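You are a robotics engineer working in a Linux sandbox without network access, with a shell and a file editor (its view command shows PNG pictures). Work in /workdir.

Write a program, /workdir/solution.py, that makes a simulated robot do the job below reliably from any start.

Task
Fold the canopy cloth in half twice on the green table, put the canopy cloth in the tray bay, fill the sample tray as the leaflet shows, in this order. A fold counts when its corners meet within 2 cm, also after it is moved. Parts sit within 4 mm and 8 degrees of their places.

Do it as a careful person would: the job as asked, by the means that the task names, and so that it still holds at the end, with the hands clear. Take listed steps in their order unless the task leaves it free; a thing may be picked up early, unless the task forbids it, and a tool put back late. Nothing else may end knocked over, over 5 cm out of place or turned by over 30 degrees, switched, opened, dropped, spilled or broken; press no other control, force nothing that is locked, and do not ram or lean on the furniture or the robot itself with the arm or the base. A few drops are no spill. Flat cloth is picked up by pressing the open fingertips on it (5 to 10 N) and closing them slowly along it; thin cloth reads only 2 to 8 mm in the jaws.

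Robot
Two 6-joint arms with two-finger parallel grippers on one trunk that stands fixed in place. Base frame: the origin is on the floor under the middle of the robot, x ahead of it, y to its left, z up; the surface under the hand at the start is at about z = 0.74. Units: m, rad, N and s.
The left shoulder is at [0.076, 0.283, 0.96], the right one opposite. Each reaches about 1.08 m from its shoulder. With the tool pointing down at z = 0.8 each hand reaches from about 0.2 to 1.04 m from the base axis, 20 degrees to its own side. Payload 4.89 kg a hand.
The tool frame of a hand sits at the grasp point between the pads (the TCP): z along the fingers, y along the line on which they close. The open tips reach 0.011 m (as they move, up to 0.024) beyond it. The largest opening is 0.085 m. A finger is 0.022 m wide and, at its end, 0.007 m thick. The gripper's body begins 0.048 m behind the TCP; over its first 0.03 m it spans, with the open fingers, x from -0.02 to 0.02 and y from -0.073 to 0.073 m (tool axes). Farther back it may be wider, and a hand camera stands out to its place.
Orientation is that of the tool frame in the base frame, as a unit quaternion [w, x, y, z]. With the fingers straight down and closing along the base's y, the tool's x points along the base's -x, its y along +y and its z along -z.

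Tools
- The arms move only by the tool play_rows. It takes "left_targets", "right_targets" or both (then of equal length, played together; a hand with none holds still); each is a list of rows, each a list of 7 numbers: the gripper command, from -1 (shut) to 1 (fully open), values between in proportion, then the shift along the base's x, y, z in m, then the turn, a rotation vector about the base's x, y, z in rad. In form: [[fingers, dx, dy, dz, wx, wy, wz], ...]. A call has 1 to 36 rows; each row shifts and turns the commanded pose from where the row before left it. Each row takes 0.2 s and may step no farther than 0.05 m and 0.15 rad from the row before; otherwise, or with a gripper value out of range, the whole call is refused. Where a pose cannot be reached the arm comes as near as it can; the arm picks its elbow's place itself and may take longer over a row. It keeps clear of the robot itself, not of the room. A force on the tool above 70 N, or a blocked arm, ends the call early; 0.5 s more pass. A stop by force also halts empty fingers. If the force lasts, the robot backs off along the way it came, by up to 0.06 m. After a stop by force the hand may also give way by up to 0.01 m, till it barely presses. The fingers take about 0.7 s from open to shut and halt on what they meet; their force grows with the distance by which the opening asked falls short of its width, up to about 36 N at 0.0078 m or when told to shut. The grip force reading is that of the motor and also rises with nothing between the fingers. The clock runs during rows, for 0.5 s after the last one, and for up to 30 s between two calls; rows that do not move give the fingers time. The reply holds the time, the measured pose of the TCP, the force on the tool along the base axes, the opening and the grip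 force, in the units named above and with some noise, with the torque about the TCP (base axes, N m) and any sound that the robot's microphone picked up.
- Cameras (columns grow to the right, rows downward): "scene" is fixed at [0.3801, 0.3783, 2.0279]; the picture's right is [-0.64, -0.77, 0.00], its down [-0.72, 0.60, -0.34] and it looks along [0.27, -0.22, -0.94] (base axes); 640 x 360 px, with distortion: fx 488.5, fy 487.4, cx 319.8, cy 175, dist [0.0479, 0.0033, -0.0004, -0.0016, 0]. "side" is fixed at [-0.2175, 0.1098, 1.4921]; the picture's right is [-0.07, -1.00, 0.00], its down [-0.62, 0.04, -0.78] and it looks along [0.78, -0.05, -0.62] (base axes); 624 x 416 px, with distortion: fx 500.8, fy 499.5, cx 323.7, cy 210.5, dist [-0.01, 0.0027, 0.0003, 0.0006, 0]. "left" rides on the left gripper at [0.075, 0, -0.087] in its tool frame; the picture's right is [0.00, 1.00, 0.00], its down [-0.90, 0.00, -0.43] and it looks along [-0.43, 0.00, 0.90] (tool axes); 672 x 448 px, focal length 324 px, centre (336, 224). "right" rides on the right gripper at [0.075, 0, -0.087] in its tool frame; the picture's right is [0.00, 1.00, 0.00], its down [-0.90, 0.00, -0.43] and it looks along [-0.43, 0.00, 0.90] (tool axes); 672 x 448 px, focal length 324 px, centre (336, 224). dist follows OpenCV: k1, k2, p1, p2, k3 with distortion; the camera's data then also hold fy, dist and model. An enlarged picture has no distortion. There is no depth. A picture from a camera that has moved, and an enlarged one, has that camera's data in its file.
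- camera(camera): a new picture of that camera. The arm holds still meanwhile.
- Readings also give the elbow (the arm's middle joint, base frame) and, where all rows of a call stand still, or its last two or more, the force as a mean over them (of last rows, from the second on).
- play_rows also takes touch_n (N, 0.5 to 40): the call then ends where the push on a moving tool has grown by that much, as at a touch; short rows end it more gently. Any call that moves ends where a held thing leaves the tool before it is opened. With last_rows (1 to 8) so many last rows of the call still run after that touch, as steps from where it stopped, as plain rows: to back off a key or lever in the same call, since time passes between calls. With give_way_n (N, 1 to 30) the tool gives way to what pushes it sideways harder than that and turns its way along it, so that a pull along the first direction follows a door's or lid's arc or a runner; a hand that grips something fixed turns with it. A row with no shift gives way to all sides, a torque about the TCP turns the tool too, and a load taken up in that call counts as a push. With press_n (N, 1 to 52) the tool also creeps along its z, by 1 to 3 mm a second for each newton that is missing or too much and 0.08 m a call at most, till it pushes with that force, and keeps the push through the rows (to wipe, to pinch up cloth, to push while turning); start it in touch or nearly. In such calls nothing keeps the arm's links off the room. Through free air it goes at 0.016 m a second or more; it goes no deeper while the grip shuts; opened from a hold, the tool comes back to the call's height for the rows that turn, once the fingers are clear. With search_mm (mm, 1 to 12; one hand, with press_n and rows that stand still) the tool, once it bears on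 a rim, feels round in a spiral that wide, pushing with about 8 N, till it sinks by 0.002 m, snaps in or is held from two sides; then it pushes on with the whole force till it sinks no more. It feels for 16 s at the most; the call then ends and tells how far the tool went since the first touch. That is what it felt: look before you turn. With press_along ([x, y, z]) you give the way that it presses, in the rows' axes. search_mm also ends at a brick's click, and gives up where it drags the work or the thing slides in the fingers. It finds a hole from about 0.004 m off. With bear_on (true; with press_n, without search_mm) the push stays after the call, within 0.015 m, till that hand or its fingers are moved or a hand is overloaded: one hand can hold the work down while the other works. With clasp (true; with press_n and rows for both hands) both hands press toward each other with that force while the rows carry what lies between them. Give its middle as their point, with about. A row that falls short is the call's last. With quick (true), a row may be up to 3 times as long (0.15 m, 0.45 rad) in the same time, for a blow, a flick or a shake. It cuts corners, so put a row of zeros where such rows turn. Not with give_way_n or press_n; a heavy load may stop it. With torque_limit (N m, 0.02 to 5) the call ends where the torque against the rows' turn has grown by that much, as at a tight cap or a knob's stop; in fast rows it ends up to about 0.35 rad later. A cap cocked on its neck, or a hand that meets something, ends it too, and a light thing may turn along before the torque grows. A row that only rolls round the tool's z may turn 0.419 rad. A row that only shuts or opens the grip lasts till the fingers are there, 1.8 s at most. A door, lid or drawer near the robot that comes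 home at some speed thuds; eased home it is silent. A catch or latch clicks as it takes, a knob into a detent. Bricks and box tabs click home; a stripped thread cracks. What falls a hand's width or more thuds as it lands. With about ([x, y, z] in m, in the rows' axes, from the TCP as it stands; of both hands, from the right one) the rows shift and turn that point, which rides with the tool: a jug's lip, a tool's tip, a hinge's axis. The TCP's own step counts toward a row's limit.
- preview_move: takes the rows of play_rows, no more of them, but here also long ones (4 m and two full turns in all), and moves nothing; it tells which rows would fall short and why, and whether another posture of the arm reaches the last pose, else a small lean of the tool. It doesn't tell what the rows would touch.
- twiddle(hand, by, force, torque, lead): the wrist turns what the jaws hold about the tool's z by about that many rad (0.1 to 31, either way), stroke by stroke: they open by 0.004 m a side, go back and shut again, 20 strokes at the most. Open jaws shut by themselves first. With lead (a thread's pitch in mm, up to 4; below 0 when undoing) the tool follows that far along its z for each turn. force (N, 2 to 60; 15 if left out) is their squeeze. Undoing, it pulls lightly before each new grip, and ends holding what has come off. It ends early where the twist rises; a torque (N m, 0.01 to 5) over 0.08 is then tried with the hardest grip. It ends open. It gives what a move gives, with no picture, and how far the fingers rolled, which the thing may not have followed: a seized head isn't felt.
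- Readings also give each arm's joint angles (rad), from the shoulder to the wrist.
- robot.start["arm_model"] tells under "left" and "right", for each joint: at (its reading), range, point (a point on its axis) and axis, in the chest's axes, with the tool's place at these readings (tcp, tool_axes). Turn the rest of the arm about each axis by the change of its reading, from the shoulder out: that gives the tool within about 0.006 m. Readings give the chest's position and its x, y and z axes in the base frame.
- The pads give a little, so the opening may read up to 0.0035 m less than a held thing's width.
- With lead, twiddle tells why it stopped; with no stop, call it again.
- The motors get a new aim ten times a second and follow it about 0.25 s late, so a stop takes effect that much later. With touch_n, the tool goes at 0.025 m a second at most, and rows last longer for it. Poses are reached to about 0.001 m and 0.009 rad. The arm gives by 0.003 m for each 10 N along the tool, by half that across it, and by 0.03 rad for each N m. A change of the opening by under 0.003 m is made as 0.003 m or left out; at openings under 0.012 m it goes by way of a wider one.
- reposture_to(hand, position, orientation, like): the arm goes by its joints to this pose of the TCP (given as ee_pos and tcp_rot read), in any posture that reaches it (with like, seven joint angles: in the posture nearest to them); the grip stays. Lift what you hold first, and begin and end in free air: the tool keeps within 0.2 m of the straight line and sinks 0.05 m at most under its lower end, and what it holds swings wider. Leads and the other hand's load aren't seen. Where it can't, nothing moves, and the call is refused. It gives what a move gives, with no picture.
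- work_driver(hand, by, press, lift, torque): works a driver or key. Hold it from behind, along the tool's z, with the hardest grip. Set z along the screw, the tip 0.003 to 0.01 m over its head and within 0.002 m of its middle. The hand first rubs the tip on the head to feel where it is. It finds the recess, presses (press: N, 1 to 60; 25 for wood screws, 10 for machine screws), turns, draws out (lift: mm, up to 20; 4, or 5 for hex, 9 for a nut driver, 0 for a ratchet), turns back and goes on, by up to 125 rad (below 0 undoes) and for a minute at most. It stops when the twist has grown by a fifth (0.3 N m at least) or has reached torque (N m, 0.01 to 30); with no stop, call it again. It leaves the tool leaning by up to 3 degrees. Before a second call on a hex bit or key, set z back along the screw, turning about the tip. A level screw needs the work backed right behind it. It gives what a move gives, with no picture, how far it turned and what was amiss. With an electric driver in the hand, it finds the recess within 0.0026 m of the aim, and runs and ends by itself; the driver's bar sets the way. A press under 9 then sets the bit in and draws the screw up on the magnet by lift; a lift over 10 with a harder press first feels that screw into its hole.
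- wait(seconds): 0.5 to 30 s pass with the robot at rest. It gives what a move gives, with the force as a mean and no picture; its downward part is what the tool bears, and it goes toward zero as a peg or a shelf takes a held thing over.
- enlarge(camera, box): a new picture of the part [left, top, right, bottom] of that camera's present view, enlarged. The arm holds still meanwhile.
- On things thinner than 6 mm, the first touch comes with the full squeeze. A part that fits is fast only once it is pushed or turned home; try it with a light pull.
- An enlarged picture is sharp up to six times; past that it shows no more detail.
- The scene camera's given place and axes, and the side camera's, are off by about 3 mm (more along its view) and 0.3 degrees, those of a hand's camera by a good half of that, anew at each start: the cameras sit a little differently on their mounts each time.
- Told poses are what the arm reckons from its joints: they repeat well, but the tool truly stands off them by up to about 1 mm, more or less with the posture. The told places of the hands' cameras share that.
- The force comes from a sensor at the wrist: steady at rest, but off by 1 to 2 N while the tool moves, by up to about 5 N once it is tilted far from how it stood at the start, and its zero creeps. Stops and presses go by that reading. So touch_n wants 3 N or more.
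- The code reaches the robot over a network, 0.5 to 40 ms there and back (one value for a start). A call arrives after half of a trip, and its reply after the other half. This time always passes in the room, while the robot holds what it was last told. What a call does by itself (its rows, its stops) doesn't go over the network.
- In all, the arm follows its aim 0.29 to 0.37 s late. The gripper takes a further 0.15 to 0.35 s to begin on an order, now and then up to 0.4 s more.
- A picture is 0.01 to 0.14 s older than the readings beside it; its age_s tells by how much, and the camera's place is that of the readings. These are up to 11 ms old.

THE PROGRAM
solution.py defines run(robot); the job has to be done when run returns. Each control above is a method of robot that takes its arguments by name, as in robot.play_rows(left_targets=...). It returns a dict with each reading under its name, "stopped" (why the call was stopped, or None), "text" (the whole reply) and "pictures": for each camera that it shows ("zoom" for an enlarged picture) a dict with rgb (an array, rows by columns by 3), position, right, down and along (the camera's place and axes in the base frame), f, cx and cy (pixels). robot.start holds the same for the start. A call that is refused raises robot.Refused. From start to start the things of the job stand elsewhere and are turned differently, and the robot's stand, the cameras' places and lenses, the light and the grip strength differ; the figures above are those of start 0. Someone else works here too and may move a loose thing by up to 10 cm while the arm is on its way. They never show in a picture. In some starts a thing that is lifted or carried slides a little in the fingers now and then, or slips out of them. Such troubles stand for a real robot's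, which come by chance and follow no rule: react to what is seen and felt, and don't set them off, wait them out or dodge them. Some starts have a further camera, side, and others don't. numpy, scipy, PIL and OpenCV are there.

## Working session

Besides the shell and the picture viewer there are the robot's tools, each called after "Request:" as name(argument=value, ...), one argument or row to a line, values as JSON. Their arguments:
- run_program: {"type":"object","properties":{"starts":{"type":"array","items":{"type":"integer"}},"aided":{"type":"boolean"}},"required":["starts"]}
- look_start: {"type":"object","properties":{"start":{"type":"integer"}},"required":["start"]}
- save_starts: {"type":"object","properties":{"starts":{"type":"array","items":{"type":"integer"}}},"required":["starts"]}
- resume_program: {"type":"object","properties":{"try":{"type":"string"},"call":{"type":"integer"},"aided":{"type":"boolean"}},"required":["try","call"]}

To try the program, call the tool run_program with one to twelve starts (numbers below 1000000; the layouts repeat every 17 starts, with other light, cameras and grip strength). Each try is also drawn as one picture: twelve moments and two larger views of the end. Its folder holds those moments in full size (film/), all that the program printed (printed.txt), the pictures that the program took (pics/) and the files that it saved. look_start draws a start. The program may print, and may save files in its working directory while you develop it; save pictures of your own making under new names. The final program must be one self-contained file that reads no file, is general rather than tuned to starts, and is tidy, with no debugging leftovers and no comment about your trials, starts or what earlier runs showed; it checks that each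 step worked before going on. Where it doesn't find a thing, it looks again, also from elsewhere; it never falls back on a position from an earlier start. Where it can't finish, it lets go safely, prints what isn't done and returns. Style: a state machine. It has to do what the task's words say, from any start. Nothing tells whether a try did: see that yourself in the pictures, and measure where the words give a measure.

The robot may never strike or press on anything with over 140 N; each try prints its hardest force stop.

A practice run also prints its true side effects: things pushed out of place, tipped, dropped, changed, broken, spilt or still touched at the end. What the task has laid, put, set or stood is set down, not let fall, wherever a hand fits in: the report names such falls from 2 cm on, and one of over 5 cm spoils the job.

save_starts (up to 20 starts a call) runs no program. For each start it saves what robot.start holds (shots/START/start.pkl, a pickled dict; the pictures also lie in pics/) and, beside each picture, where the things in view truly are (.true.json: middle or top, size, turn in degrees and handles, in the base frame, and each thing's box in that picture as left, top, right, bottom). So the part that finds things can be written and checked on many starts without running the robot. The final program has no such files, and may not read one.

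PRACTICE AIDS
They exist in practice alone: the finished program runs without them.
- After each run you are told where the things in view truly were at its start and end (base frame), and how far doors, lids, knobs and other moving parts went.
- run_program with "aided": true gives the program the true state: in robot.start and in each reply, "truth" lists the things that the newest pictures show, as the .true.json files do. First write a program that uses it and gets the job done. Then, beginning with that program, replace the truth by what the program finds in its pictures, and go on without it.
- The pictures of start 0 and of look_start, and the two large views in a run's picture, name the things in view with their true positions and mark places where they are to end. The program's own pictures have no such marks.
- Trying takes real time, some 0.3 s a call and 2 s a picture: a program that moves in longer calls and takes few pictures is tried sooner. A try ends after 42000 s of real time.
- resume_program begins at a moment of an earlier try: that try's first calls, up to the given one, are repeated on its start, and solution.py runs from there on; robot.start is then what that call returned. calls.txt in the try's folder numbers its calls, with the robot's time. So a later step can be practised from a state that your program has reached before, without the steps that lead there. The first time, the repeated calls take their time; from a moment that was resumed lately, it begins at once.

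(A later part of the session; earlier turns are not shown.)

```bash
cd /workdir; cat src/c_sheet.py; sed -n 1,290p src/d_cloth.py
```

```text
# ---------------------------------------------------------------- seeing the cloth

SIDE = 0.28
STRIPE_INSETS = (0.022, 0.033)
STRIPE_WIDTH = 0.012
STRIPE_PITCH = 0.056


def strip_end(view, frame):
    """The frame moved onto the far right corner of the cloth, if the picture shows that near it."""
    edges = Edges.joined([Edges.line((0.0, -0.07), (0.0, -0.01), 0.003, 20), Edges.line((-0.01, 0.0), (-0.12, 0.0), 0.003, 30)])
    found, count = align(frame, view, [(edges, 1 - greenness(view.rgb), 0.3)], (0.025, 0.008), 0.003)
    return found if count >= 32 else frame


class Tip:
    """A point of the cloth's outline, its two edges, and how like one of its own corners it looks."""

    def __init__(self, xy, edges, likeness):
        self.xy, self.edges, self.likeness = xy, edges, likeness
        self.inward = unit(edges[0] + edges[1])
        self.angle = float(np.arccos(np.clip(edges[0] @ edges[1], -1, 1)))


class Sheet:
    """The cloth as one picture shows it, mapped onto the table."""

    def __init__(self, view, centre, reach, tray, height=0.003):
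        self.grid = Grid(np.asarray(centre[:2]) - reach, np.asarray(centre[:2]) + reach, 0.001)
        points = self.grid.points(height)
        self.rgb = view.sample(points)
        self.seen = ndimage.binary_erosion(view.shows(points)) & inside(points, TABLE + [0.0, 0.2])
        self.on_green = (points[..., 1] > FRONT + 0.003) & (tray.block().beside(points) > 0.008)
        red, green, blue = log_colours(self.rgb, 1.0).transpose(2, 0, 1)
        self.stripes = green - blue + 1.5 * (green - red)
        self.mask = self._cut_out(blue - green, blue - red)
        self.area = self.mask.sum() * self.grid.step ** 2
        self.found = self.area > 0.006
        if self.found:
            rows, columns = np.nonzero(self.mask)
            self.middle = self.grid.place([columns.mean(), rows.mean()])
            self.whole = not (ndimage.binary_dilation(self.mask, iterations=3) & ~self.seen).any()
            self.outline = self._trace()
            self.depth = cv2.distanceTransform(self.mask.astype(np.uint8), cv2.DIST_L2, 5) * self.grid.step

    def _cut_out(self, blueness, depth):
        if not self.seen.any():
            return self.seen
        table = self.seen & (blueness < np.percentile(blueness[self.seen], 10) + 0.08)
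        blueness, depth = blueness - np.median(blueness[table]), depth - np.median(depth[table])
        sure = self.seen & (blueness > 0.55) & (depth > 0.5)
        likely = (sure | self.seen & self.on_green & (blueness > 0.4) & (depth > 0.22)).astype(np.uint8)
        labels, count = ndimage.label(cv2.morphologyEx(likely, cv2.MORPH_OPEN, np.ones((3, 3), np.uint8)))
        votes = np.bincount(labels[sure], minlength=count + 1)
        votes[0] = 0
        if votes.max() < 200:
            return np.zeros_like(sure)
        return ndimage.binary_fill_holes(labels == votes.argmax())

    def _trace(self):
        """The outline, counter-clockwise, a point to each millimetre."""
        contours, _ = cv2.findContours(self.mask.astype(np.uint8), cv2.RETR_EXTERNAL, cv2.CHAIN_APPROX_NONE)
        line = max(contours, key=len)
        line = line[::1 if cv2.contourArea(line, oriented=True) > 0 else -1, 0].astype(float)
        line = ndimage.gaussian_filter1d(line, 1.0, axis=0, mode="wrap")
        along = np.concatenate([[0], np.cumsum(np.linalg.norm(np.diff(line, axis=0), axis=1))])
        marks = np.arange(0, along[-1], 1.0)
        return self.grid.place(np.stack([np.interp(marks, along, line[:, k]) for k in (0, 1)], -1))

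    def covers(self, xy):
        return self.grid.read(self.mask.astype(np.float32), xy)

    def unmoved(self, view, nearest=FRONT):
        """Whether another picture shows hardly any of the table just within the outline, beyond that y."""
        inward = (np.roll(self.outline, -5, 0) - np.roll(self.outline, 5, 0)) @ [[0, 100], [-100, 0]]
        within = np.column_stack([self.outline + 0.01 * inward, np.full(len(inward), 0.004)])[None]
        seen = view.shows(within) & (self.outline[:, 1] > nearest)
        return (seen & (view.sample(within, greenness(view.rgb)) > 0.6)).sum() <= 0.12 * seen.sum()

    def corners(self):
        """Where four straight lines along its sides meet, counter-clockwise from the near left."""
        box = cv2.boxPoints(cv2.minAreaRect(self.outline.astype(np.float32))).astype(float)
        box = np.array(sorted(box, key=lambda corner: heading(corner - box.mean(0))))
        for _ in range(2):
            lines = []
            for a, b in zip(box, np.roll(box, -1, 0)):
                along, off = turned(self.outline - a, -heading(b - a)).T
                near = (np.abs(along / norm(b - a) - 0.5) < 0.42) & (off < 0.045)
                if near.sum() < 20:
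                    return box
                lines.append(cv2.fitLine(self.outline[near].astype(np.float32), cv2.DIST_L1, 0, 1e-4, 1e-3).ravel())
            normals = np.array([left_of(line[:2]) for line in lines])
            offsets = np.array([normal @ line[2:] for normal, line in zip(normals, lines)])
            box = np.array([np.linalg.lstsq(normals[[k - 1, k]], offsets[[k - 1, k]], rcond=None)[0] for k in range(4)])
        return box

    def sides(self):
        """The lengths of its near, right, far and left sides."""
        corners = self.corners()
        return np.linalg.norm(np.roll(corners, -1, 0) - corners, axis=1)

    def slant(self):
        """How far its sides are turned from those of the table."""
        a, b, c, d = self.corners()
        return heading(b + c - a - d + left_of(a + b - c - d))

    def measures(self, width, depth, slack):
        """Whether it is a rectangle of about this size."""
        return np.abs(self.sides() - [width, depth, width, depth]).max() < slack and self.area > 0.85 * width * depth

    def flaws(self):
        """How far each corner falls short of that of the cloth laid flat."""
        short = np.maximum(SIDE - self.sides(), 0)
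        missing = np.linalg.norm(self.outline - self.corners()[:, None], axis=-1).min(1)
        return missing + 0.6 * np.maximum(short, np.roll(short, 1))

    def stripe_offset(self, xy, way, band=0.01):
        """How far from xy, along way, the nearest stripe crosses."""
        steps = np.linspace(-STRIPE_PITCH, STRIPE_PITCH, 113)
        patch = xy + steps[:, None, None] * way + np.linspace(-band, band, 21)[None, :, None] * left_of(way)
        profile = self.grid.read(self.stripes, patch).mean(1) * np.hanning(len(steps))
        return float(np.angle(profile @ np.exp(2j * np.pi * steps / STRIPE_PITCH))) * STRIPE_PITCH / (2 * np.pi)

    def carried_to(self, other, turn):
        """The map of places on this sheet to those on the other, which is it after a slide and about this turn."""
        rows, columns = np.nonzero(self.mask[::6, ::6])
        spots = self.grid.place(6 * np.column_stack([columns, rows])) - self.middle
        turn = max(turn + np.radians(np.arange(-45, 46, 5)),
                   key=lambda t: other.covers(other.middle + turned(spots, t)).mean() - 0.03 * abs(t - turn))
        return lambda xy: other.middle + turned(xy - self.middle, turn)

    def _angles(self, span):
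        back, on = (np.roll(self.outline, k, 0) - self.outline for k in (span, -span))
        return np.arctan2(on[:, 0] * back[:, 1] - on[:, 1] * back[:, 0], (on * back).sum(1)) % (2 * np.pi)

    def tips(self):
        line = self.outline
        angle = np.minimum(self._angles(18), self._angles(45) + 0.1)
        sharpest = (angle == ndimage.minimum_filter1d(angle, 31, mode="wrap")) & (angle < 2.35)
        clear = ndimage.binary_erosion(self.seen, iterations=6).astype(np.float32)
        tips = []
        for k in np.nonzero(sharpest & (self.grid.read(clear, line) > 0.5))[0]:
            edges = [unit(line[(k + sense * 30) % len(line)] - line[(k + sense * 4) % len(line)]) for sense in (1, -1)]
            xy = line[k] - 0.001 * unit(edges[0] + edges[1])
            tips.append(Tip(xy, edges, self._corner_likeness(xy, edges)))
        return tips

    def _corner_likeness(self, xy, edges):
        """At its own corners, the cloth's first stripes cross at set distances from both edges."""
        steps = np.arange(0.004, 0.047, 0.002)
        patch = xy + steps[:, None, None] * edges[0] + steps[None, :, None] * edges[1]
        inside = self.covers(patch) > 0.5
        if inside.mean() < 0.7:
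            return 0.0
        seen = self.grid.read(self.stripes, patch)[inside]
        seen = unit(seen - seen.mean())
        insets = np.arange(0.014, 0.04, 0.0015)
        trust = np.exp(-0.5 * (np.abs(insets[:, None] + 0.001 - STRIPE_INSETS).min(1) / 0.007) ** 2)
        bands = np.clip((STRIPE_WIDTH / 2 - np.abs(steps - insets[:, None])) / 0.005 + 0.5, 0, 1)
        drawn = np.maximum(bands[:, None, :, None], bands[None, :, None, :])[:, :, inside]
        drawn = drawn - drawn.mean(-1, keepdims=True)
        match = drawn @ seen / (np.linalg.norm(drawn, axis=-1) + 1e-9)
        square = np.exp(-0.5 * (np.arcsin(np.clip(edges[0] @ edges[1], -1, 1)) / 0.45) ** 2)
        return float(max((match * trust * trust[:, None]).max(), 0) * square)


# ---------------------------------------------------------------- handling the cloth

PINCH = 0.036
DOWN = [0.0, 0.0, -1.0]


class Pinch:
    """A hand's pose on the cloth, which finger stays still (+1, -1 or 0 for neither) and its yaw for laying."""

    def __init__(self, pose, steady=0.0, lay_yaw=None):
        self.pose, self.steady, self.lay_yaw = pose, steady, lay_yaw


class ClothHands:
    """The ways in which the hands take, move and lay the cloth."""

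    def __init__(self, rig, tray):
        self.rig, self.tray = rig, tray

    def right_edge(self):
        """How far toward the tray the cloth is laid."""
        return min(self.tray.place([-TRAY[0] / 2, y])[0] for y in (-TRAY[1] / 2, TRAY[1] / 2)) - 0.03

    def level(self, hand, xy, yaw, opening=PINCH, shift=0.0):
        """The pose with both fingertips down at xy, from which the hand can shift along its jaws, or None."""
        rig = self.rig
        way = toward(yaw) * np.sign(np.cos(yaw - rig.bearing(hand, at(xy, 0))))
        lean = np.zeros(2)
        for spot in (xy + shift * left_of(toward(yaw)), xy):
            pose = rig.tipped(hand, at(spot, 0.004), yaw, lean, way, opening, most=0.85 - norm(lean))
            if pose is None:
                return None
            lean = pose.lean
        pose = pose.moved(at(unit(lean) * min(norm(lean), 0.3) * 0.012, 0.009 * np.sin(norm(lean)) - 0.004))
        return pose if rig.room(hand, pose, opening) > 0.002 else None

    def hover(self, hand, pose, height):
        """The pose over the given one, leaning more if the reach asks for it."""
        tip = pose.p + finger_length(0.0) * pose.axes[:, 2] + height * UP
        return self.rig.tipped(hand, tip, pose.yaw, pose.lean) or pose.backed(height)

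    def touch_down(self, poses):
        """Lowers each hand from just over its pose till it touches."""
        for hand, pose in poses.items():
            self.rig.go(hand, pose.moved(-0.008 * UP), touch_n=4)

    def work_jaws(self, grips, start, end, force):
        """Shuts or opens the fingers slowly while they press on the cloth."""
        rig = self.rig
        openings = [start, *np.linspace(start, end, 1 + round(abs(end - start) / 0.0065)), end, end]
        for hand, grip in grips.items():
            steady = grip.steady * left_of(toward(rig.pose(hand).yaw))
            rig.play({hand: [rig.row(hand, at(steady * (before - after) / 2, 0), jaws=after)
                             for before, after in zip(openings, openings[1:])]}, press_n=force, press_along=DOWN)
            rig.jaws[hand] = end

    def approach(self, grips, opening=PINCH):
        self.rig.move({hand: [self.hover(hand, grip.pose, 0.14)] for hand, grip in grips.items()},
                      jaws={hand: opening for hand in grips})

    def come_down(self, poses):
        self.rig.move({hand: [pose.moved(0.04 * UP), pose.moved(0.014 * UP)] for hand, pose in poses.items()})
        self.touch_down(poses)

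    def hold_down(self, hand):
        self.rig.play({hand: [self.rig.row(hand)] * 3}, press_n=8, press_along=DOWN, bear_on=True)

    def pinch(self, grips):
        """Pinches the cloth up from over it and lifts it a little; unless all hands hold it, they let go again."""
        rig = self.rig
        self.come_down({hand: grip.pose for hand, grip in grips.items()})
        self.work_jaws(grips, PINCH, 0.0, 7)
        rig.move({hand: [rig.pose(hand).moved(0.02 * UP)] for hand in grips}, speed=0.1)
        held = self.holding(grips)
        if len(held) < len(grips):
            self.unpinch(held)
            self.leave(grips)
        return len(held) == len(grips)

    def holds(self, hand):
        return self.rig.width(hand) > 0.0006

    def holding(self, grips):
        return {hand: grip for hand, grip in grips.items() if self.holds(hand)}

    def unpinch(self, grips):
        """Sets the pinched cloth down and smooths each pinch out again, while the other hand holds it."""
        rig = self.rig
        for hand in grips:
            self.touch_down({hand: rig.pose(hand).moved(-rig.tip(hand)[2] * UP)})
        for hand, grip in grips.items():
            self.work_jaws({hand: grip}, 0.0, PINCH + 0.01, 4)
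            outward = -grip.steady * left_of(toward(rig.pose(hand).yaw))
            if len(grips) > 1 and outward[0] * OUTWARD[hand] > 0.9:
                rig.go(hand, rig.pose(hand).moved(at(0.032 * outward, 0)), speed=0.04, press_n=3, press_along=DOWN)
                if hand == "left":
                    self.hold_down(hand)

    def leave(self, hands):
        rig = self.rig
        if any(rig.jaws[hand] < 0.018 for hand in hands):
            rig.set_jaws({hand: max(rig.jaws[hand], PINCH) for hand in hands})
        rig.move({hand: [self.hover(hand, rig.pose(hand), height) for height in (0.03, 0.12)] for hand in hands})

    def slide(self, hand, sheet, opening, track):
        """Presses the open fingertips on the cloth's middle and takes it along a track of (xy, turn), if it can."""
        rig = self.rig
        track = [(sheet.middle, 0.0)] + track
        yaws = rig.bearing(hand, at(track[-1][0], 0)) - track[-1][1] / 2 + np.radians(np.arange(-75, 76, 15))

        def footing(k):
            soles = sheet.middle + np.outer([-1, 1], left_of(toward(yaws[k]))) * (opening / 2 + 0.003)
            return min(sheet.grid.read(sheet.depth, soles).min(), 0.025) - 0.001 * abs(k - 5)

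        for k in sorted(range(len(yaws)), key=footing, reverse=True):
            poses = [self.level(hand, xy, yaws[k] + turn, opening) for xy, turn in track]
            if all(poses):
                break
        else:
            return False
        rig.go(hand, self.hover(hand, poses[0], 0.1), poses[0].moved(0.03 * UP), jaws=opening)
        rig.go(hand, poses[0].moved(-0.008 * UP), touch_n=3)
        lift = (rig.pose(hand).p - poses[0].p)[2]
        rig.go(hand, *[pose.moved(lift * UP) for pose in poses[1:]], speed=0.07, turn=0.6, press_n=3, press_along=DOWN)
        rig.go(hand, self.hover(hand, rig.pose(hand), 0.1))
        return True

    def pat(self, hand, spots, way, floor=0.0):
        """Presses creases flat with the shut fingertips at these spots, coming down a little along way."""
        rig, bearing = self.rig, self.rig.bearing(hand, at(spots[0], 0))
        yaw = bearing + wrap(heading(way) + np.pi / 2 - bearing, np.pi)
        poses = [rig.tipped(hand, at(xy, floor), yaw, most=0.8) for xy in spots]
        poses = [pose for pose in poses if pose and rig.room(hand, pose, without=["tray"]) > 0.002]
        for k, pose in enumerate(poses):
            over = pose.moved(at(-0.012 * way, 0.022))
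            rig.go(hand, rig.pose(hand).moved(0.022 * UP) if k else self.hover(hand, over, 0.05), over, jaws=0.0)
            rig.go(hand, pose.moved(0.002 * UP), pose.moved(-0.004 * UP), touch_n=4)
        if poses:
            rig.go(hand, self.hover(hand, rig.pose(hand), 0.07))

    def pat_corner(self, hand, sheet, k, spots, floor=0.0):
        """Pats at spots that are given by their distances from a corner along its two edges."""
        corners = sheet.corners()
        edges = np.array([unit(corners[j % 4] - corners[k]) for j in (k + 1, k - 1)])
        self.pat(hand, corners[k] + np.array(spots) @ edges, -unit(edges.sum(0)), floor)


class Spreader(ClothHands):
    """Opens the cloth out: both hands take the two likeliest corners, draw it taut and lay it."""

    FAR_EDGE = -0.03
    YAWS = ((90, 270), (180,))

    def __init__(self, rig, tray):
        super().__init__(rig, tray)
        self.forget()

    def forget(self):
        self.known, self.taken = [], []
        self.laid, self.slid = False, None
        self.slides = self.misses = 0

    def advance(self, sheet):
        """One step toward a flat cloth; gives the place where the cloth then lies."""
        self._recall(sheet)
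        pairs = self._pairs(sheet)
        for merit, a, b in pairs:
            if merit < pairs[0][0] - (0.15, 0.5, 9.0)[min(self.slides, 2)]:
                break
            grips = self._grips(sheet, a, b)
            if grips:
                return self._take(grips, dict(zip(HANDS, (a, b))))
        if pairs and self.slides < 2 and self._arrange(sheet, *pairs[0][1:]):
            return self.rig.tip("left")[:2]
        for tip in sorted(sheet.tips(), key=lambda t: -self._worth(t) - 3 * norm(t.xy - sheet.middle)):
            grip = self._grip("left", sheet, tip, 0.0)
            if grip:
                return self._take({"left": grip}, {"left": tip})
        return None

    def _recall(self, sheet):
        """Brings what is known of the corners up to date: what trails behind a lay is nearly always one."""
        if self.slid:
            follow = self.slid[0].carried_to(sheet, self.slid[1])
            self.known = [(follow(xy), value) for xy, value in self.known]
            self.taken = [follow(xy) for xy in self.taken]
        if self.laid:
            free = [tip.xy for tip in sheet.tips() if all(norm(tip.xy - xy) > 0.09 for xy in self.taken)]
            if free:
                tail = max(free, key=lambda xy: min(norm(xy - held) for held in self.taken))
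                depth = self.FAR_EDGE - tail[1]
                self.known += [(xy, 0.85 if xy is tail else 0.3 + 0.45 * ((self.FAR_EDGE - xy[1]) / depth) ** 4)
                               for xy in free if xy is tail or xy[1] < self.FAR_EDGE - 0.6 * depth]
        self.slid, self.laid = None, False

    def _worth(self, tip):
        """How likely the tip is one of the cloth's own corners."""
        near = [(norm(xy - tip.xy), value) for xy, value in self.known if norm(xy - tip.xy) < 0.045]
        prior = min(near)[1] if near else np.interp(tip.angle, [0.9, 1.7, 2.3], [0.4, 0.15, 0.0])
        return float(max(prior, np.interp(tip.likeness, [0.4, 0.8], [0, 1]))) + 0.15 * tip.likeness

    def _pairs(self, sheet):
        """(merit, left tip, right tip), the best first."""
        found = []
        tips = sheet.tips()
        for a in tips:
            for b in tips:
                line = b.xy - a.xy
                if norm(line) < 0.13 or unit(left_of(line)) @ (sheet.middle - a.xy) > 0.015:
                    continue
                merit = self._worth(a) + self._worth(b) + 3 * min(norm(line), 0.26) - 0.06 * abs(heading(line))
                merit -= 0.7 * (norm(line) > 0.305)
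                if self.taken and all(min(norm(tip.xy - xy) for xy in self.taken) < 0.05 for tip in (a, b)):
                    merit -= 0.1 if sheet.area > 0.8 * SIDE ** 2 else 0.9
                found.append((merit, a, b))
        return sorted(found, key=lambda pair: -pair[0])

    def _lay_spot(self, hand, yaw):
        """Where the hand lays its corner down when it stands at this yaw."""
        slant = abs(np.sin(yaw))
        x = self.right_edge() - np.interp(slant, [0.0, 0.7, 1.0], [0.013, 0.035, 0.07])
        y = self.FAR_EDGE - np.interp(slant, [0.0, 0.7, 1.0], [0.032, 0.028, 0.012])
        return np.array([x - 0.19 * (hand == "left"), y])

    def _lay_yaws(self, hand):
        """Jaws along the held edge leave it smoothest; they turn from there only as the reach asks for it."""
        for yaws in self.YAWS:
            good = [yaw for yaw in np.radians(yaws) if self.level(hand, self._lay_spot(hand, yaw), yaw)]
            if good:
                return good
        return []

    def _grip(self, hand, sheet, tip, slant):
        """The pinch nearest to the tip that has both fingertips on the cloth, or None."""
        spots = Grid(tip.xy - 0.06, tip.xy + 0.06, 0.002).points()[..., :2].reshape(-1, 2)
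        turn = slant + wrap(heading(tip.inward) - heading([-OUTWARD[hand], -1.0]) - slant)
        options = []
        for lay_yaw in self._lay_yaws(hand):
            for skew in np.radians([0, -15, 15, -30, 30, -45, 45]):
                yaw = lay_yaw + turn + skew
                soles = turned([(u, side * (PINCH / 2 + v)) for u in (-0.006, 0.006) for v in (0.0015, 0.0055)
                                for side in (-1, 1)], yaw)
                good = spots[sheet.grid.read(sheet.depth, spots[:, None] + soles).min(1) >= 0.0035 + 0.004 * self.misses]
                roll = wrap(lay_yaw - self.rig.bearing(hand, at(self._lay_spot(hand, lay_yaw), 0))) + turn + skew
                if len(good) and abs(roll) < Rig.ROLL:
                    xy = good[np.linalg.norm(good - tip.xy, axis=1).argmin()]
                    cost = norm(xy - tip.xy) + 0.02 * abs(skew) * tip.likeness + 0.002 * abs(roll)
                    options.append((cost, xy, yaw, lay_yaw))
        for _, xy, yaw, lay_yaw in sorted(options, key=lambda option: option[0]):
            steady = np.sign((xy - tip.xy) @ left_of(toward(yaw)))
            pose = self.level(hand, xy, yaw, shift=steady * PINCH / 2)
            if pose and xy[1] > FRONT + 0.02:
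                return Pinch(pose, steady, lay_yaw)
        return None

    def _grips(self, sheet, a, b):
        slant = heading(b.xy - a.xy)
        if abs(slant) > 1.1:
            return None
        grips = {hand: self._grip(hand, sheet, tip, slant) for hand, tip in zip(HANDS, (a, b))}
        return grips if all(grips.values()) else None

    def _arrange(self, sheet, a, b):
        """Slides the cloth so that these tips lie where the hands can take them."""
        outline, edge = sheet.outline[::5] - sheet.middle, self.right_edge()

        def excess(turn):
            return turned(outline, turn)[:, 0].max() - turned(b.xy - sheet.middle, turn)[0]

        square = -heading(b.xy - a.xy)
        turn = min(square - np.radians([0, 15, 30]), key=lambda t: excess(t) + 0.03 * abs(t - square))
        ends = turned([a.xy - sheet.middle, b.xy - sheet.middle], turn)
        goal = np.array([edge - min(max(excess(turn) - 0.02, 0), 0.02) - ends[1, 0],
                         min(self.FAR_EDGE - ends[:, 1].max(), -0.1)])
        track = []
        for share in np.linspace(0, 1, 9)[1:]:
            xy = sheet.middle + min(2 * share, 1) * (goal - sheet.middle)
            if share < 1:
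                xy -= np.maximum(xy + turned(outline, share * turn).max(0) - [edge + 0.02, 0.07], 0)
            track.append((xy, share * (turn + np.clip(0.3 * turn, -0.4, 0.4) * sheet.area / SIDE ** 2)))
        if not self.slide("left", sheet, 0.075, track):
            return False
        self.slid, self.slides = (sheet, turn), self.slides + 1
        return True

    def _carry(self, grips, span, way, **options):
        """Takes the hands, span apart, along a way of (y from where they lay the cloth, z); gives those that hold."""
        rig = self.rig
```

```bash
cd /workdir; sed -n 290,543p src/d_cloth.py; cat src/dbg.py
```

```text
        rig = self.rig
        spots = {hand: self._lay_spot(hand, grip.lay_yaw) for hand, grip in grips.items()}
        if len(grips) > 1:
            spots["left"][0] = spots["right"][0] - span
        paths = {}
        for hand, grip in grips.items():
            end = self.level(hand, spots[hand] + [0.0, way[-1][0]], grip.lay_yaw, shift=-grip.steady * 0.056)
            leans = [end.lean if end and z < 0.038 else (0.0, 0.0) for _, z in way]
            paths[hand] = [rig.tipped(hand, at(spots[hand] + [0.0, y], z), grip.lay_yaw, lean) or rig.pose(hand)
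                           for (y, z), lean in zip(way, leans)]
        if not rig.move(paths, **options):
            rig.move({hand: path[-1:] for hand, path in paths.items()}, **options)
        return self.holding(grips)

    def _take(self, grips, tips):
        """Lifts the cloth by these tips, draws it taut and lays it out behind them."""
        rig = self.rig
        values = {hand: min(self._worth(tip), 1.0) for hand, tip in tips.items()}
        self.approach(grips)
        if not self.pinch(grips):
            self.misses = (self.misses + 1) % 3
            return np.mean([tip.xy for tip in tips.values()], 0) - [0.0, 0.08]
        span = max(norm(rig.tip("left") - rig.tip("right")) - 0.01, 0.13)
        rig.move({hand: [self.hover(hand, rig.pose(hand), 0.14)] for hand in grips})
        both = len(self._carry(grips, span, [(-0.12, 0.32), (-0.22, 0.32)])) > 1
        if both:
            rig.go("left", rig.pose("left").moved([span - 0.38, 0, 0]), touch_n=4)
            span = rig.tip("right")[0] - rig.tip("left")[0] - 0.003
        short = both * float(np.interp(span, [0.26, 0.32], [0.0, 0.06]))
        if both and min(values.values()) > 0.5 and span < 0.275:
            way = [(-0.34, 0.31), (-0.335, 0.13), (-0.28, 0.06), (-0.15, 0.04)]
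        else:
            way = [(-0.26, 0.29 - short), (-0.21, 0.22 - short), (-0.06 - short, 0.06)]
        held = self._carry(grips, span, way + [(0.008 - short, 0.036), (-short, 0.018)], speed=0.14)
        spots = {hand: rig.tip(hand)[:2] + [0.03 * OUTWARD[hand], 0.02] for hand in held}
        self.unpinch(held)
        self.leave(grips)
        self.slides, self.misses, self.laid = 0, 0, bool(held)
        self.known = [(xy, 0.9 * values[hand]) for hand, xy in spots.items()]
        self.taken = list(spots.values()) or [tip.xy for tip in tips.values()]
        return np.array([self.right_edge() - 0.15, -0.16])


class Folder(ClothHands):
    """Folds the cloth in half by lifting it at its middle line with both hands and laying it down on one side."""

    INSET = 0.016
    YAWS = {"left": 0.0, "right": np.pi}

    def grips(self, sheet):
        """Pinches just inside the middles of the left and right edges, or None."""
        corners = sheet.corners()
        middles = {"left": (corners[3] + corners[0]) / 2, "right": (corners[1] + corners[2]) / 2}
        line = middles["right"] - middles["left"]
        poses = {hand: self.level(hand, xy - self.INSET * OUTWARD[hand] * unit(line), heading(line) + self.YAWS[hand])
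                 for hand, xy in middles.items()}
        if abs(heading(line)) > 0.4 or not all(poses.values()):
            return None
        return {hand: Pinch(pose) for hand, pose in poses.items()}

    def fold(self, sheet):
        """False if the cloth was not lifted."""
        rig, grips = self.rig, self.grips(sheet)
        width = sheet.sides()[[0, 2]].mean()
        right = self.right_edge() - self.INSET
        xs = {"left": right - width + 2 * self.INSET + 0.003, "right": right}
        paths = {hand: self._lay_poses(hand, x) for hand, x in xs.items()}
        if not grips or not all(paths.values()):
            return False
        self.approach(grips)
        for hand, grip in grips.items():
            view = rig.view(hand)
            if not sheet.unmoved(view):
                return False
            grip.pose = self._centred(grip.pose, sheet, view)
        if not self.pinch(grips):
            return False
        rig.move({hand: [self.hover(hand, rig.pose(hand), 0.155), path[0]] for hand, path in paths.items()}, speed=0.12)
        rig.move({hand: path[1:-1] for hand, path in paths.items()}, speed=0.09)
        rig.set_jaws({hand: 0.025 for hand in grips})
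        rig.move({hand: [path[-1], self.hover(hand, path[-1], 0.1)] for hand, path in paths.items()}, speed=0.12)
        return True

    def _lay_poses(self, hand, x):
        """The hand's way along -y, tipping the ridge over as far as reach and room allow, or None."""
        rig, yaw = self.rig, self.YAWS[hand]
        way = [(-0.02, 0.15, 0.2), (-0.03, 0.137, 0.2), (-0.13, 0.117, 0.4), (-0.18, 0.092, 0.55), (-0.225, 0.05, 0.7),
               (-0.27, 0.008, 0.8), (-0.305, 0.04, 0.8)]
        for most in np.arange(0.8, 0.05, -0.05):
            poses = [rig.tipped(hand, [x, y, z], yaw, (0.0, min(lean, most)), most=0.55) for y, z, lean in way]
            if all(pose and rig.room(hand, pose, 0.025) > 0.002 for pose in poses):
                return poses
        return None

    def _centred(self, pose, sheet, view):
        """The pose shifted along its jaws onto the cloth's middle line, which runs just beside a stripe."""
        way, spot = left_of(toward(pose.yaw)), (pose.p + finger_length(PINCH) * pose.axes[:, 2])[:2]
        beside = np.sign(sheet.stripe_offset(sheet.corners().mean(0), way, 0.05)) * np.ptp(STRIPE_INSETS) / 2
        shift = Sheet(view, spot, 0.1, self.tray).stripe_offset(spot + beside * way, way)
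        return pose.moved(at(np.clip(shift, -0.01, 0.01) * way, 0))


class Scooper(ClothHands):
    """Takes all layers of the folded cloth by an end that stands out over the table's front."""

    OVERHANG = 0.022
    GAP = 0.003
    TO_CORNER = 0.02
    FLAT = 1.3
    YAW = np.pi

    def __init__(self, rig, tray):
        super().__init__(rig, tray)
        self.x, self.front, self.depth = 0.0, FRONT, SIDE

    def choose_place(self, x, depth):
        """Measures the table's front at x, where folded cloth of this depth is to stand out over it."""
        rig = self.rig
        for aside in (0.0, -0.15, 0.15):
            rig.make_way("left", rig.facing("left", [x + aside, -0.255, 0.0], 0.35, np.pi / 2), JAW_MAX)
            front = front_edge(rig.view("left"), x)
            if front:
                break
        self.x, self.front, self.depth = x, front or FRONT, depth

    def goal(self):
        return np.array([self.x, self.front - self.OVERHANG + self.depth / 2])

    def overhang(self, sheet):
        return self.depth - (sheet.corners()[2:, 1].mean() - self.front)

    def in_place(self, sheet):
        aside = sheet.corners()[:, 0].mean() - self.x
        return abs(self.overhang(sheet) - self.OVERHANG + 0.003) < 0.009 and abs(aside) < 0.025 and abs(sheet.slant()) < 0.06

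    def swing(self, sheet, turn):
        """Slides the folded cloth to where it has room, turns it there till it is square to the table, and on to its place."""
        corners, goal = sheet.corners(), self.goal()
        middle = corners.mean(0)
        if sheet.outline[:, 1].min() < self.front:
            middle = corners[2:].mean(0) - self.depth / 2 * left_of(toward(sheet.slant()))
        turn -= sheet.slant()
        reach = np.linalg.norm(corners - sheet.middle, axis=1).max()
        pivot = np.array([min(goal[0], self.right_edge() + 0.02 - reach), max(goal[1], FRONT + reach)])
        track = [(pivot, share * turn) for share in np.linspace(0, 1, 5)] if abs(turn) > 0.4 else []
        return self.slide("left", sheet, 0.075, track + [(goal + turned(sheet.middle - middle, turn), turn)])

    @staticmethod
    def _resting(tip, yaw, lean, opening):
        """The pose with the jaws one over the other and the lower fingertip at tip."""
        pose = Pose(tip, yaw, lean)
        lower = pose.axes[:, 1] * -np.sign(pose.axes[2, 1])
        return pose.moved(-finger_length(opening) * pose.axes[:, 2] - opening / 2 * lower)

    def _work_upper_jaw(self, hand, tip, yaw, lean, openings):
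        """Takes the jaws through these openings while the lower fingertip stays at tip."""
        rig = self.rig
        steps = [rig.pose(hand).p] + [self._resting(tip, yaw, lean, opening).p for opening in openings]
        rig.jaws[hand] = openings[-1]
        rig.play({hand: [rig.row(hand, b - a, jaws=opening) for a, b, opening in zip(steps, steps[1:], openings)]
                  + [rig.row(hand)] * 2})

    def _scoop(self, hand, x, sheet):
        """Sweeps the drooping layers up with the lower finger and shuts the jaws; False if they hold nothing."""
        rig, y = self.rig, self.front - self.GAP
        way = [(0.06, 0.1, 0.8), (0.065, 0.0, 1.15), (0.04, -0.04, self.FLAT), (0.0, -0.04, self.FLAT),
               (0.0, -0.022, self.FLAT), (0.007, -0.003, self.FLAT), (0.0, -0.003, self.FLAT)]
        poses = [self._resting([x, y - back, z], self.YAW, (0.0, lean), JAW_MAX) for back, z, lean in way]
        rig.make_way(hand, poses[0], JAW_MAX)
        if not sheet.unmoved(rig.view(hand), self.front + 0.02):
            return False
        rig.go(hand, *poses[1:3])
        rig.go(hand, poses[3], speed=0.08)
        rig.go(hand, *poses[4:], speed=0.03)
        self._work_upper_jaw(hand, [x, y - 0.001, -0.001], self.YAW, (0.0, self.FLAT), np.linspace(JAW_MAX, 0.0, 9)[1:])
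        if rig.width(hand) > 0.001:
            return True
        rig.set_jaws({hand: JAW_MAX})
        rig.go(hand, *poses[1::-1])
        return False

    def _carry(self, hand, poses, speed):
        """Takes the held cloth through these poses; False, with the hand drawn off, if it has lost the cloth."""
        self.rig.go(hand, *poses, speed=speed)
        if self.holds(hand):
            return True
        self.leave([hand])
        return False

    def _let_go(self, hand):
        """Opens the jaws a little and draws the lower finger out from under the cloth."""
        rig = self.rig
        pose = rig.pose(hand)
        self._work_upper_jaw(hand, rig.tip(hand), pose.yaw, pose.lean, [0.008, 0.016])
        out = rig.pose(hand).moved(at(-0.03 * unit(pose.lean), 0.0))
        rig.go(hand, *[self.hover(hand, out, height) for height in (0.022, 0.1)], speed=0.1)

    def fold_place(self):
        """The x at which the left hand reaches farthest over the table's front."""
        root = self.rig.frame.from_base(self.rig.arms["left"].root)
        return float(np.clip(root[0] + 0.255, -0.2, self.right_edge() - 0.075))

    def fold(self, sheet):
        """Turns the strip's near half over onto its far half; False if it was not lifted."""
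        rig, hand, corners = self.rig, "left", sheet.corners()
        x, held = corners[:2, 0].mean() + 0.003, self.overhang(sheet) - self.GAP
        if not self._scoop(hand, x, sheet):
            return False
        to_corner, radius = corners[1, 0] - x - 0.003, self.depth / 2 - held
        end = Frame([corners[2, 0], self.front + 0.008 + self.depth / 2, 0.0], 0.0)

        def over(back, z, lean):
            tip = end.to_base([-to_corner, -back, z])
            return self._resting(tip, self.YAW + end.yaw, turned([0.0, lean], end.yaw), 0.0)

        def arc(degrees, slack):
            angle = np.radians(degrees)
            back, z = (radius - slack) * toward(angle) + [self.depth / 2, 0.0]
            return over(back, z, np.clip(np.pi / 2 - angle - 0.3 * (degrees < 60), -most, 0.85))

        most = next((lean for lean in np.arange(0.9, 0.3, -0.05) if rig.reaches(hand, over(held, 0.011, -lean - 0.04))), 0.3)
        if self._carry(hand, [arc(14, 0.0)], 0.08) and self._carry(hand, [arc(k, 0.004) for k in (25, 45, 70, 90)], 0.1):
            end = strip_end(rig.view(hand), end)
            if self._carry(hand, [arc(k, 0.007) for k in (110, 130, 150)], 0.08) and self._carry(hand, [over(held, 0.011, -most)], 0.05):
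                self._let_go(hand)
        return True

    def carrier(self):
        """The hand that reaches the bay with the least stretch."""
        return min(HANDS, key=lambda hand: self.rig.posture(hand, Pose(self.tray.place(BAY, 0.1), 0.0, (0.0, 0.5))).stretch)

    def _lay_poses(self, hand, x, near, length):
        """The way on which the hanging packet is laid with its held end at near, as flat as there is room for."""
        rig, turn = self.rig, self.tray.frame.yaw
        for last in np.arange(0.9, 0.45, -0.05):
            way = [(0.115, length + 0.07, 0.5), (0.11, length + 0.005, 0.5), (0.04, 0.055, (0.5 + last) / 2), (0.0, 0.018, last)]
            poses = [rig.tipped(hand, self.tray.place([x, near + y], z), self.YAW + turn, turned([0.0, lean], turn))
                     for y, z, lean in way]
            if all(poses) and min(rig.room(hand, pose, 0.018, ["tray"]) for pose in poses) > 0.008:
                return poses
        return None

    def stow(self, sheet):
        """Lays the packet in the bay; False if it was not lifted."""
        rig, hand = self.rig, self.carrier()
        x, y = sheet.corners()[:, 0].mean() - self.TO_CORNER, self.front - self.GAP
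        held = self.overhang(sheet) - self.GAP
        lift = [rig.tipped(hand, [x, y + on, z], self.YAW, (0.0, lean)) for on, z, lean in ((0.015, 0.05, 1.2), (0.08, 0.19, 0.5))]
        lay = self._lay_poses(hand, BAY[0] - self.TO_CORNER, BAY[1] - self.depth / 2 + held + 0.005, self.depth - held)
        if not lay or not all(lift) or not self._scoop(hand, x, sheet):
            return False
        if self._carry(hand, lift + lay[:1], 0.12) and self._carry(hand, lay[1:], 0.06):
            self._let_go(hand)
        return True

import pickle, os, traceback
np.set_printoptions(precision=3, suppress=True, linewidth=200)
def start_no():
    try: return int(os.getcwd().split('start')[-1].split('_')[0].split('/')[0])
    except ValueError: return 0
PlainRig = Rig
class Rig(PlainRig):
    def __init__(s, robot):
        PlainRig.__init__(s, robot); s.T = {}; s.n = 0; s.log = []; s.notes = open('notes.txt', 'w')
        for t in robot.start.get('truth') or []: s.T[t['name']] = t
        for h in HANDS: s.jaws[h] = s.width(h)
    def note(s, *a):
        print(s.n, round(s.last['time']), *a, file=s.notes, flush=True)
    def view(s, camera, box=None):
        v = PlainRig.view(s, camera, box)
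        d = dict(v.__dict__); d['rgb'] = cv2.imencode('.png', v.rgb)[1]; d['free'] = cv2.imencode('.png', v.free)[1]
        T = {k: {a: (s.frame.from_base(b) if a in ('centre', 'top', 'own_corners') else b) for a, b in t.items()} for k, t in s.T.items()}
        pickle.dump((d, T, s.frame.yaw, {h: (s.pose(h).p, s.pose(h).yaw, s.pose(h).lean, s.width(h)) for h in HANDS}), open('view_%03d_%s.pkl' % (s.n, camera), 'wb'))
        return v
    def call(s, c, **k):
        r = PlainRig.call(s, c, **k); s.n += 1
        for t in r.get('truth') or []: s.T[t['name']] = t
        if c == 'play_rows':
            s.note(' '.join('%s %s F%s w%.1f' % (h[0], (s.tip(h) * 1000).round(), s.force(h).round(), s.width(h) * 1000) for h in HANDS if h + '_targets' in k), [x for x in k if 'targets' not in x])
            for l in r['text'].split('\n'):
                if not l.startswith(('time', 'left_', 'right_', 'chest', 'left joints', 'right joints')) and 'as much as was asked' not in l: s.note('  !', l[:200])
        return r
    def corners(s):
        return s.frame.from_base(s.T['canopy cloth']['own_corners']) if 'canopy cloth' in s.T else None
    def cloth(s):
        if 'canopy cloth' not in s.T: return ''
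        c = s.T['canopy cloth']; C = s.corners(); D = np.sort(np.linalg.norm(C[:, None] - C, axis=-1)[np.triu_indices(4, 1)])
        return '%s top%d pairs%s' % ((C * 1000).round().astype(int).tolist(), (c['top_z'] - .74) * 1000, (D[[0, 1, 5]] * 1000).round().astype(int).tolist())
    def snap(s, sh, tag):
        s.note('SNAP', tag, s.cloth(), *(('area%.2f' % (sh.area / SIDE ** 2), 'sides', (sh.sides() * 1000).round(), 'flaws', (sh.flaws() * 1000).round()) if sh.found else ()))
        pickle.dump((sh.__dict__ | {'grid': sh.grid.__dict__, 'stripes': sh.stripes.astype(np.float16), 'depth': None}, s.corners()), open('snap_%03d_%s.pkl' % (s.n, tag), 'wb'))
PlainFolder = Folder
class Folder(PlainFolder):
    def _centred(s, pose, sheet, view):
        q = PlainFolder._centred(s, pose, sheet, view); s.rig.note('CENTRE', ((q.p - pose.p) * 1000).round(1), 'lean', q.lean, s.rig.cloth()); return q
    def pinch(s, grips):
        ok = PlainFolder.pinch(s, grips)
        for h in grips: s.rig.view(h)
        s.rig.note('PINCHED', s.rig.cloth()); return ok
    def _lay_poses(s, hand, x):
        r = PlainFolder._lay_poses(s, hand, x); s.rig.note('LAY', hand, r and r[3].lean); return r
PlainScooper = Scooper
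class Scooper(PlainScooper):
    def spied(s, method, *a):
        rig = s.rig; play = rig.play; rig.note('FRONT', s.front, s.depth, s.overhang(a[0]), a[0].slant())
        def spy(rows, **k):
            ok = play(rows, **k); h = list(rows)[0]
            if rig.jaws[h] < 0.03 and len(rows) == 1: rig.view(h); rig.note('   ', rig.cloth())
            return ok
        rig.play = spy
        try: return method(s, *a)
        finally: del rig.play
    def stow(s, *a): return s.spied(PlainScooper.stow, *a)
    def fold(s, *a): return s.spied(PlainScooper.fold, *a)
PlainFiller = Filler
import time
class Planner(Planner):
    def move(s, part):
        t = time.process_time(); m = super().move(part)
        s.rig.note('PLAN', part.name, '%.1fs' % (time.process_time() - t), *((np.array(m.start), np.array(m.end[:2]), 'seat' if m.seats else m.goal.foot, 'tilt%d' % np.degrees(m.goal.tilt())) if m else ('NONE',))); return m
    def way(s, part, move):
        t = time.process_time(); w = super().way(part, move)
        s.rig.note('WAY', '%.1fs' % (time.process_time() - t), len(w), (np.array([p.p for p in w[::max(1, len(w) // 7)]]) * 1000).round().astype(int).tolist()); return w
class Filler(PlainFiller):
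    def truth(s, part):
        t = s.rig.T.get(part.name.replace(' ', ' sample '))
        return (s.rig.frame.from_base(t['centre']), np.radians(t['yaw']) - s.rig.frame.yaw, t['tilt']) if t else (np.zeros(3), 0, 0)
    def err(s, part):
        c, yaw, tilt = s.truth(part)
        if part.foot is None: return 'none'
        return '%s%s%s' % (((part.placed([0, 0, part.kind.height / 2]) - c) * 1000).round(1), '' if part.turn is None else ' turn%d' % np.degrees(wrap(part.turn - yaw, part.kind.period)), ' tilt%d/%d' % (np.degrees(part.tilt()), tilt) if tilt or part.tilt() else '')
    def note_places(s):
        c = s.rig.blocks.get('cloth'); PlainFiller.note_places(s)
        if c: s.rig.blocks['cloth'] = c
    def sight(s, part, grip):
        ok = PlainFiller.sight(s, part, grip); s.rig.note('SIGHT', part.name, ok, '%.2f' % s.score, s.err(part), (part.foot * 1000).round()); return ok
    def examine(s, part):
        ok = PlainFiller.examine(s, part); s.rig.note('EXAMINE', part.name, ok, '%.2f' % s.score, s.err(part), (part.foot * 1000).round(), part.axes[:, 2]); return ok
    def pick(s, part, grip):
        ok = PlainFiller.pick(s, part, grip); s.rig.note('PICK', part.name, ok, 'w%.1f' % (s.rig.width('right') * 1000)); return ok
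    def see_tray(s, *a, **k):
        ok = PlainFiller.see_tray(s, *a, **k); t = s.rig.T.get('sample tray', {'centre': np.zeros(3)})
        s.rig.note('TRAY', ok, (s.tray.frame.origin * 1000).round(1), round(np.degrees(s.tray.frame.yaw), 2), 'true', (s.rig.frame.from_base(t['centre']) * 1000).round(1)); return ok
    def insert(s, move):
        part = [p for p in s.parts if p.name == move.goal.name][0]
        s.rig.note('HELD', part.name, s.err(part))
        ok = PlainFiller.insert(s, move); s.rig.note('INSERT', part.name, ok, ((s.rig.pose('right').p - move.end.on(move.goal).p) * 1000).round(1)); return ok
plain_end = strip_end
def strip_end(view, frame):
    f = plain_end(view, frame); print('END', ((f.origin - frame.origin) * 1000).round(), (f.origin * 1000).round(), round(f.yaw, 2), file=open('end.txt', 'a')); return f
def run_no():
    try: return int(os.getcwd().split('/')[-1][:3])
    except ValueError: return 0
def resumed(robot):
    J = DJob(robot); rig = J.rig
    rig.call('camera', camera='scene'); t = rig.T['green table']; yaw = np.radians(t['yaw'])
    rig.frame = Frame(t['top'], wrap(yaw + np.pi * (np.array(t['top'][:2]) @ left_of(toward(yaw)) < 0)))
    J.tray.frame = Frame([0.225, -0.118, 0], 0)
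    rig.blocks.update({'table': Block((0, 0), TABLE, 0.0), 'parts': Block((0.475, 0.0), (0.26, 0.66), 0.08), 'tray': J.tray.block()})
    t = rig.T.get('leaflet'); rig.blocks['leaflet'] = Leaflet(Frame(at(rig.frame.from_base(t['centre']) - [0, 0.0965, 0], 0), np.radians(t['yaw']) - rig.frame.yaw)) if t else Leaflet(Frame([0.12, 0.095, 0], 0))
    if rig.corners() is None: rig.view('left')
    J.cloth_place = rig.corners().mean(0)[:2]
    return J
LIMIT = 1100
class DJob(Job):
    def see_cloth(s, *a):
        ok = Job.see_cloth(s, *a); s.rig.snap(s.sheet, s.before + '-' + s.now)
        if ok: s.hist.append('%.2f' % (s.sheet.area / SIDE ** 2) + ('/%d' % (s.sheet.flaws().max() * 1000) if s.sheet.area > .84 * SIDE ** 2 else ''))
        if s.now not in ('inspect_flat',) and s.rig.cloth(): s.hist.append(s.rig.cloth().split('pairs')[1].replace(' ', ''))
        return ok
    def run(s, state=None, stop=()):
        state = state or s.find_work_place; s.hist = []; s.now = ''
        try:
            while state and state.__name__ not in stop:
                s.before, s.now = s.now, state.__name__; s.rig.note('STATE', s.now, s.rig.mounts if s.before == 'calibrate' else '')
                if s.now not in ('inspect_flat', 'inspect_strip', 'inspect_edge', 'inspect_packet', 'inspect_bay', 'find_work_place', 'find_tray', 'calibrate', 'spread'): s.hist.append({'bring_to_edge': 'e ', 'smooth': 'i ', 'sight_part': '.', 'pick_part': 'p', 'seat_part': 'S', 'set_part_down': 'A', 'next_part': '', 'carry_part': '', 'check_seat': '', 'count_part': '|', 'examine_part': 'E', 'release_part': '!', 'lose_track': '?'}.get(s.now, ' ' + s.now + ' '))
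                state = state()
                if state == s.spread and s.rig.last['time'] > LIMIT: s.hist.append('TIMEOUT'); break
                if s.now == 'survey': s.rig.note('SURVEY', *[p.name + ' ' + s.filler.err(p) + ';' for p in s.filler.parts if not p.seated])
                if s.now == 'spread': s.hist.append('s' if s.spreader.slid else 'P%d' % len(s.spreader.known) if s.spreader.laid else 'miss')
        except Exception: print(traceback.format_exc()[-900:])
        print(' '.join(''.join(h if len(h) < 2 and h != 's' else ' ' + h + ' ' for h in s.hist).split()))
def run(robot):
    DJob(robot).run()
```

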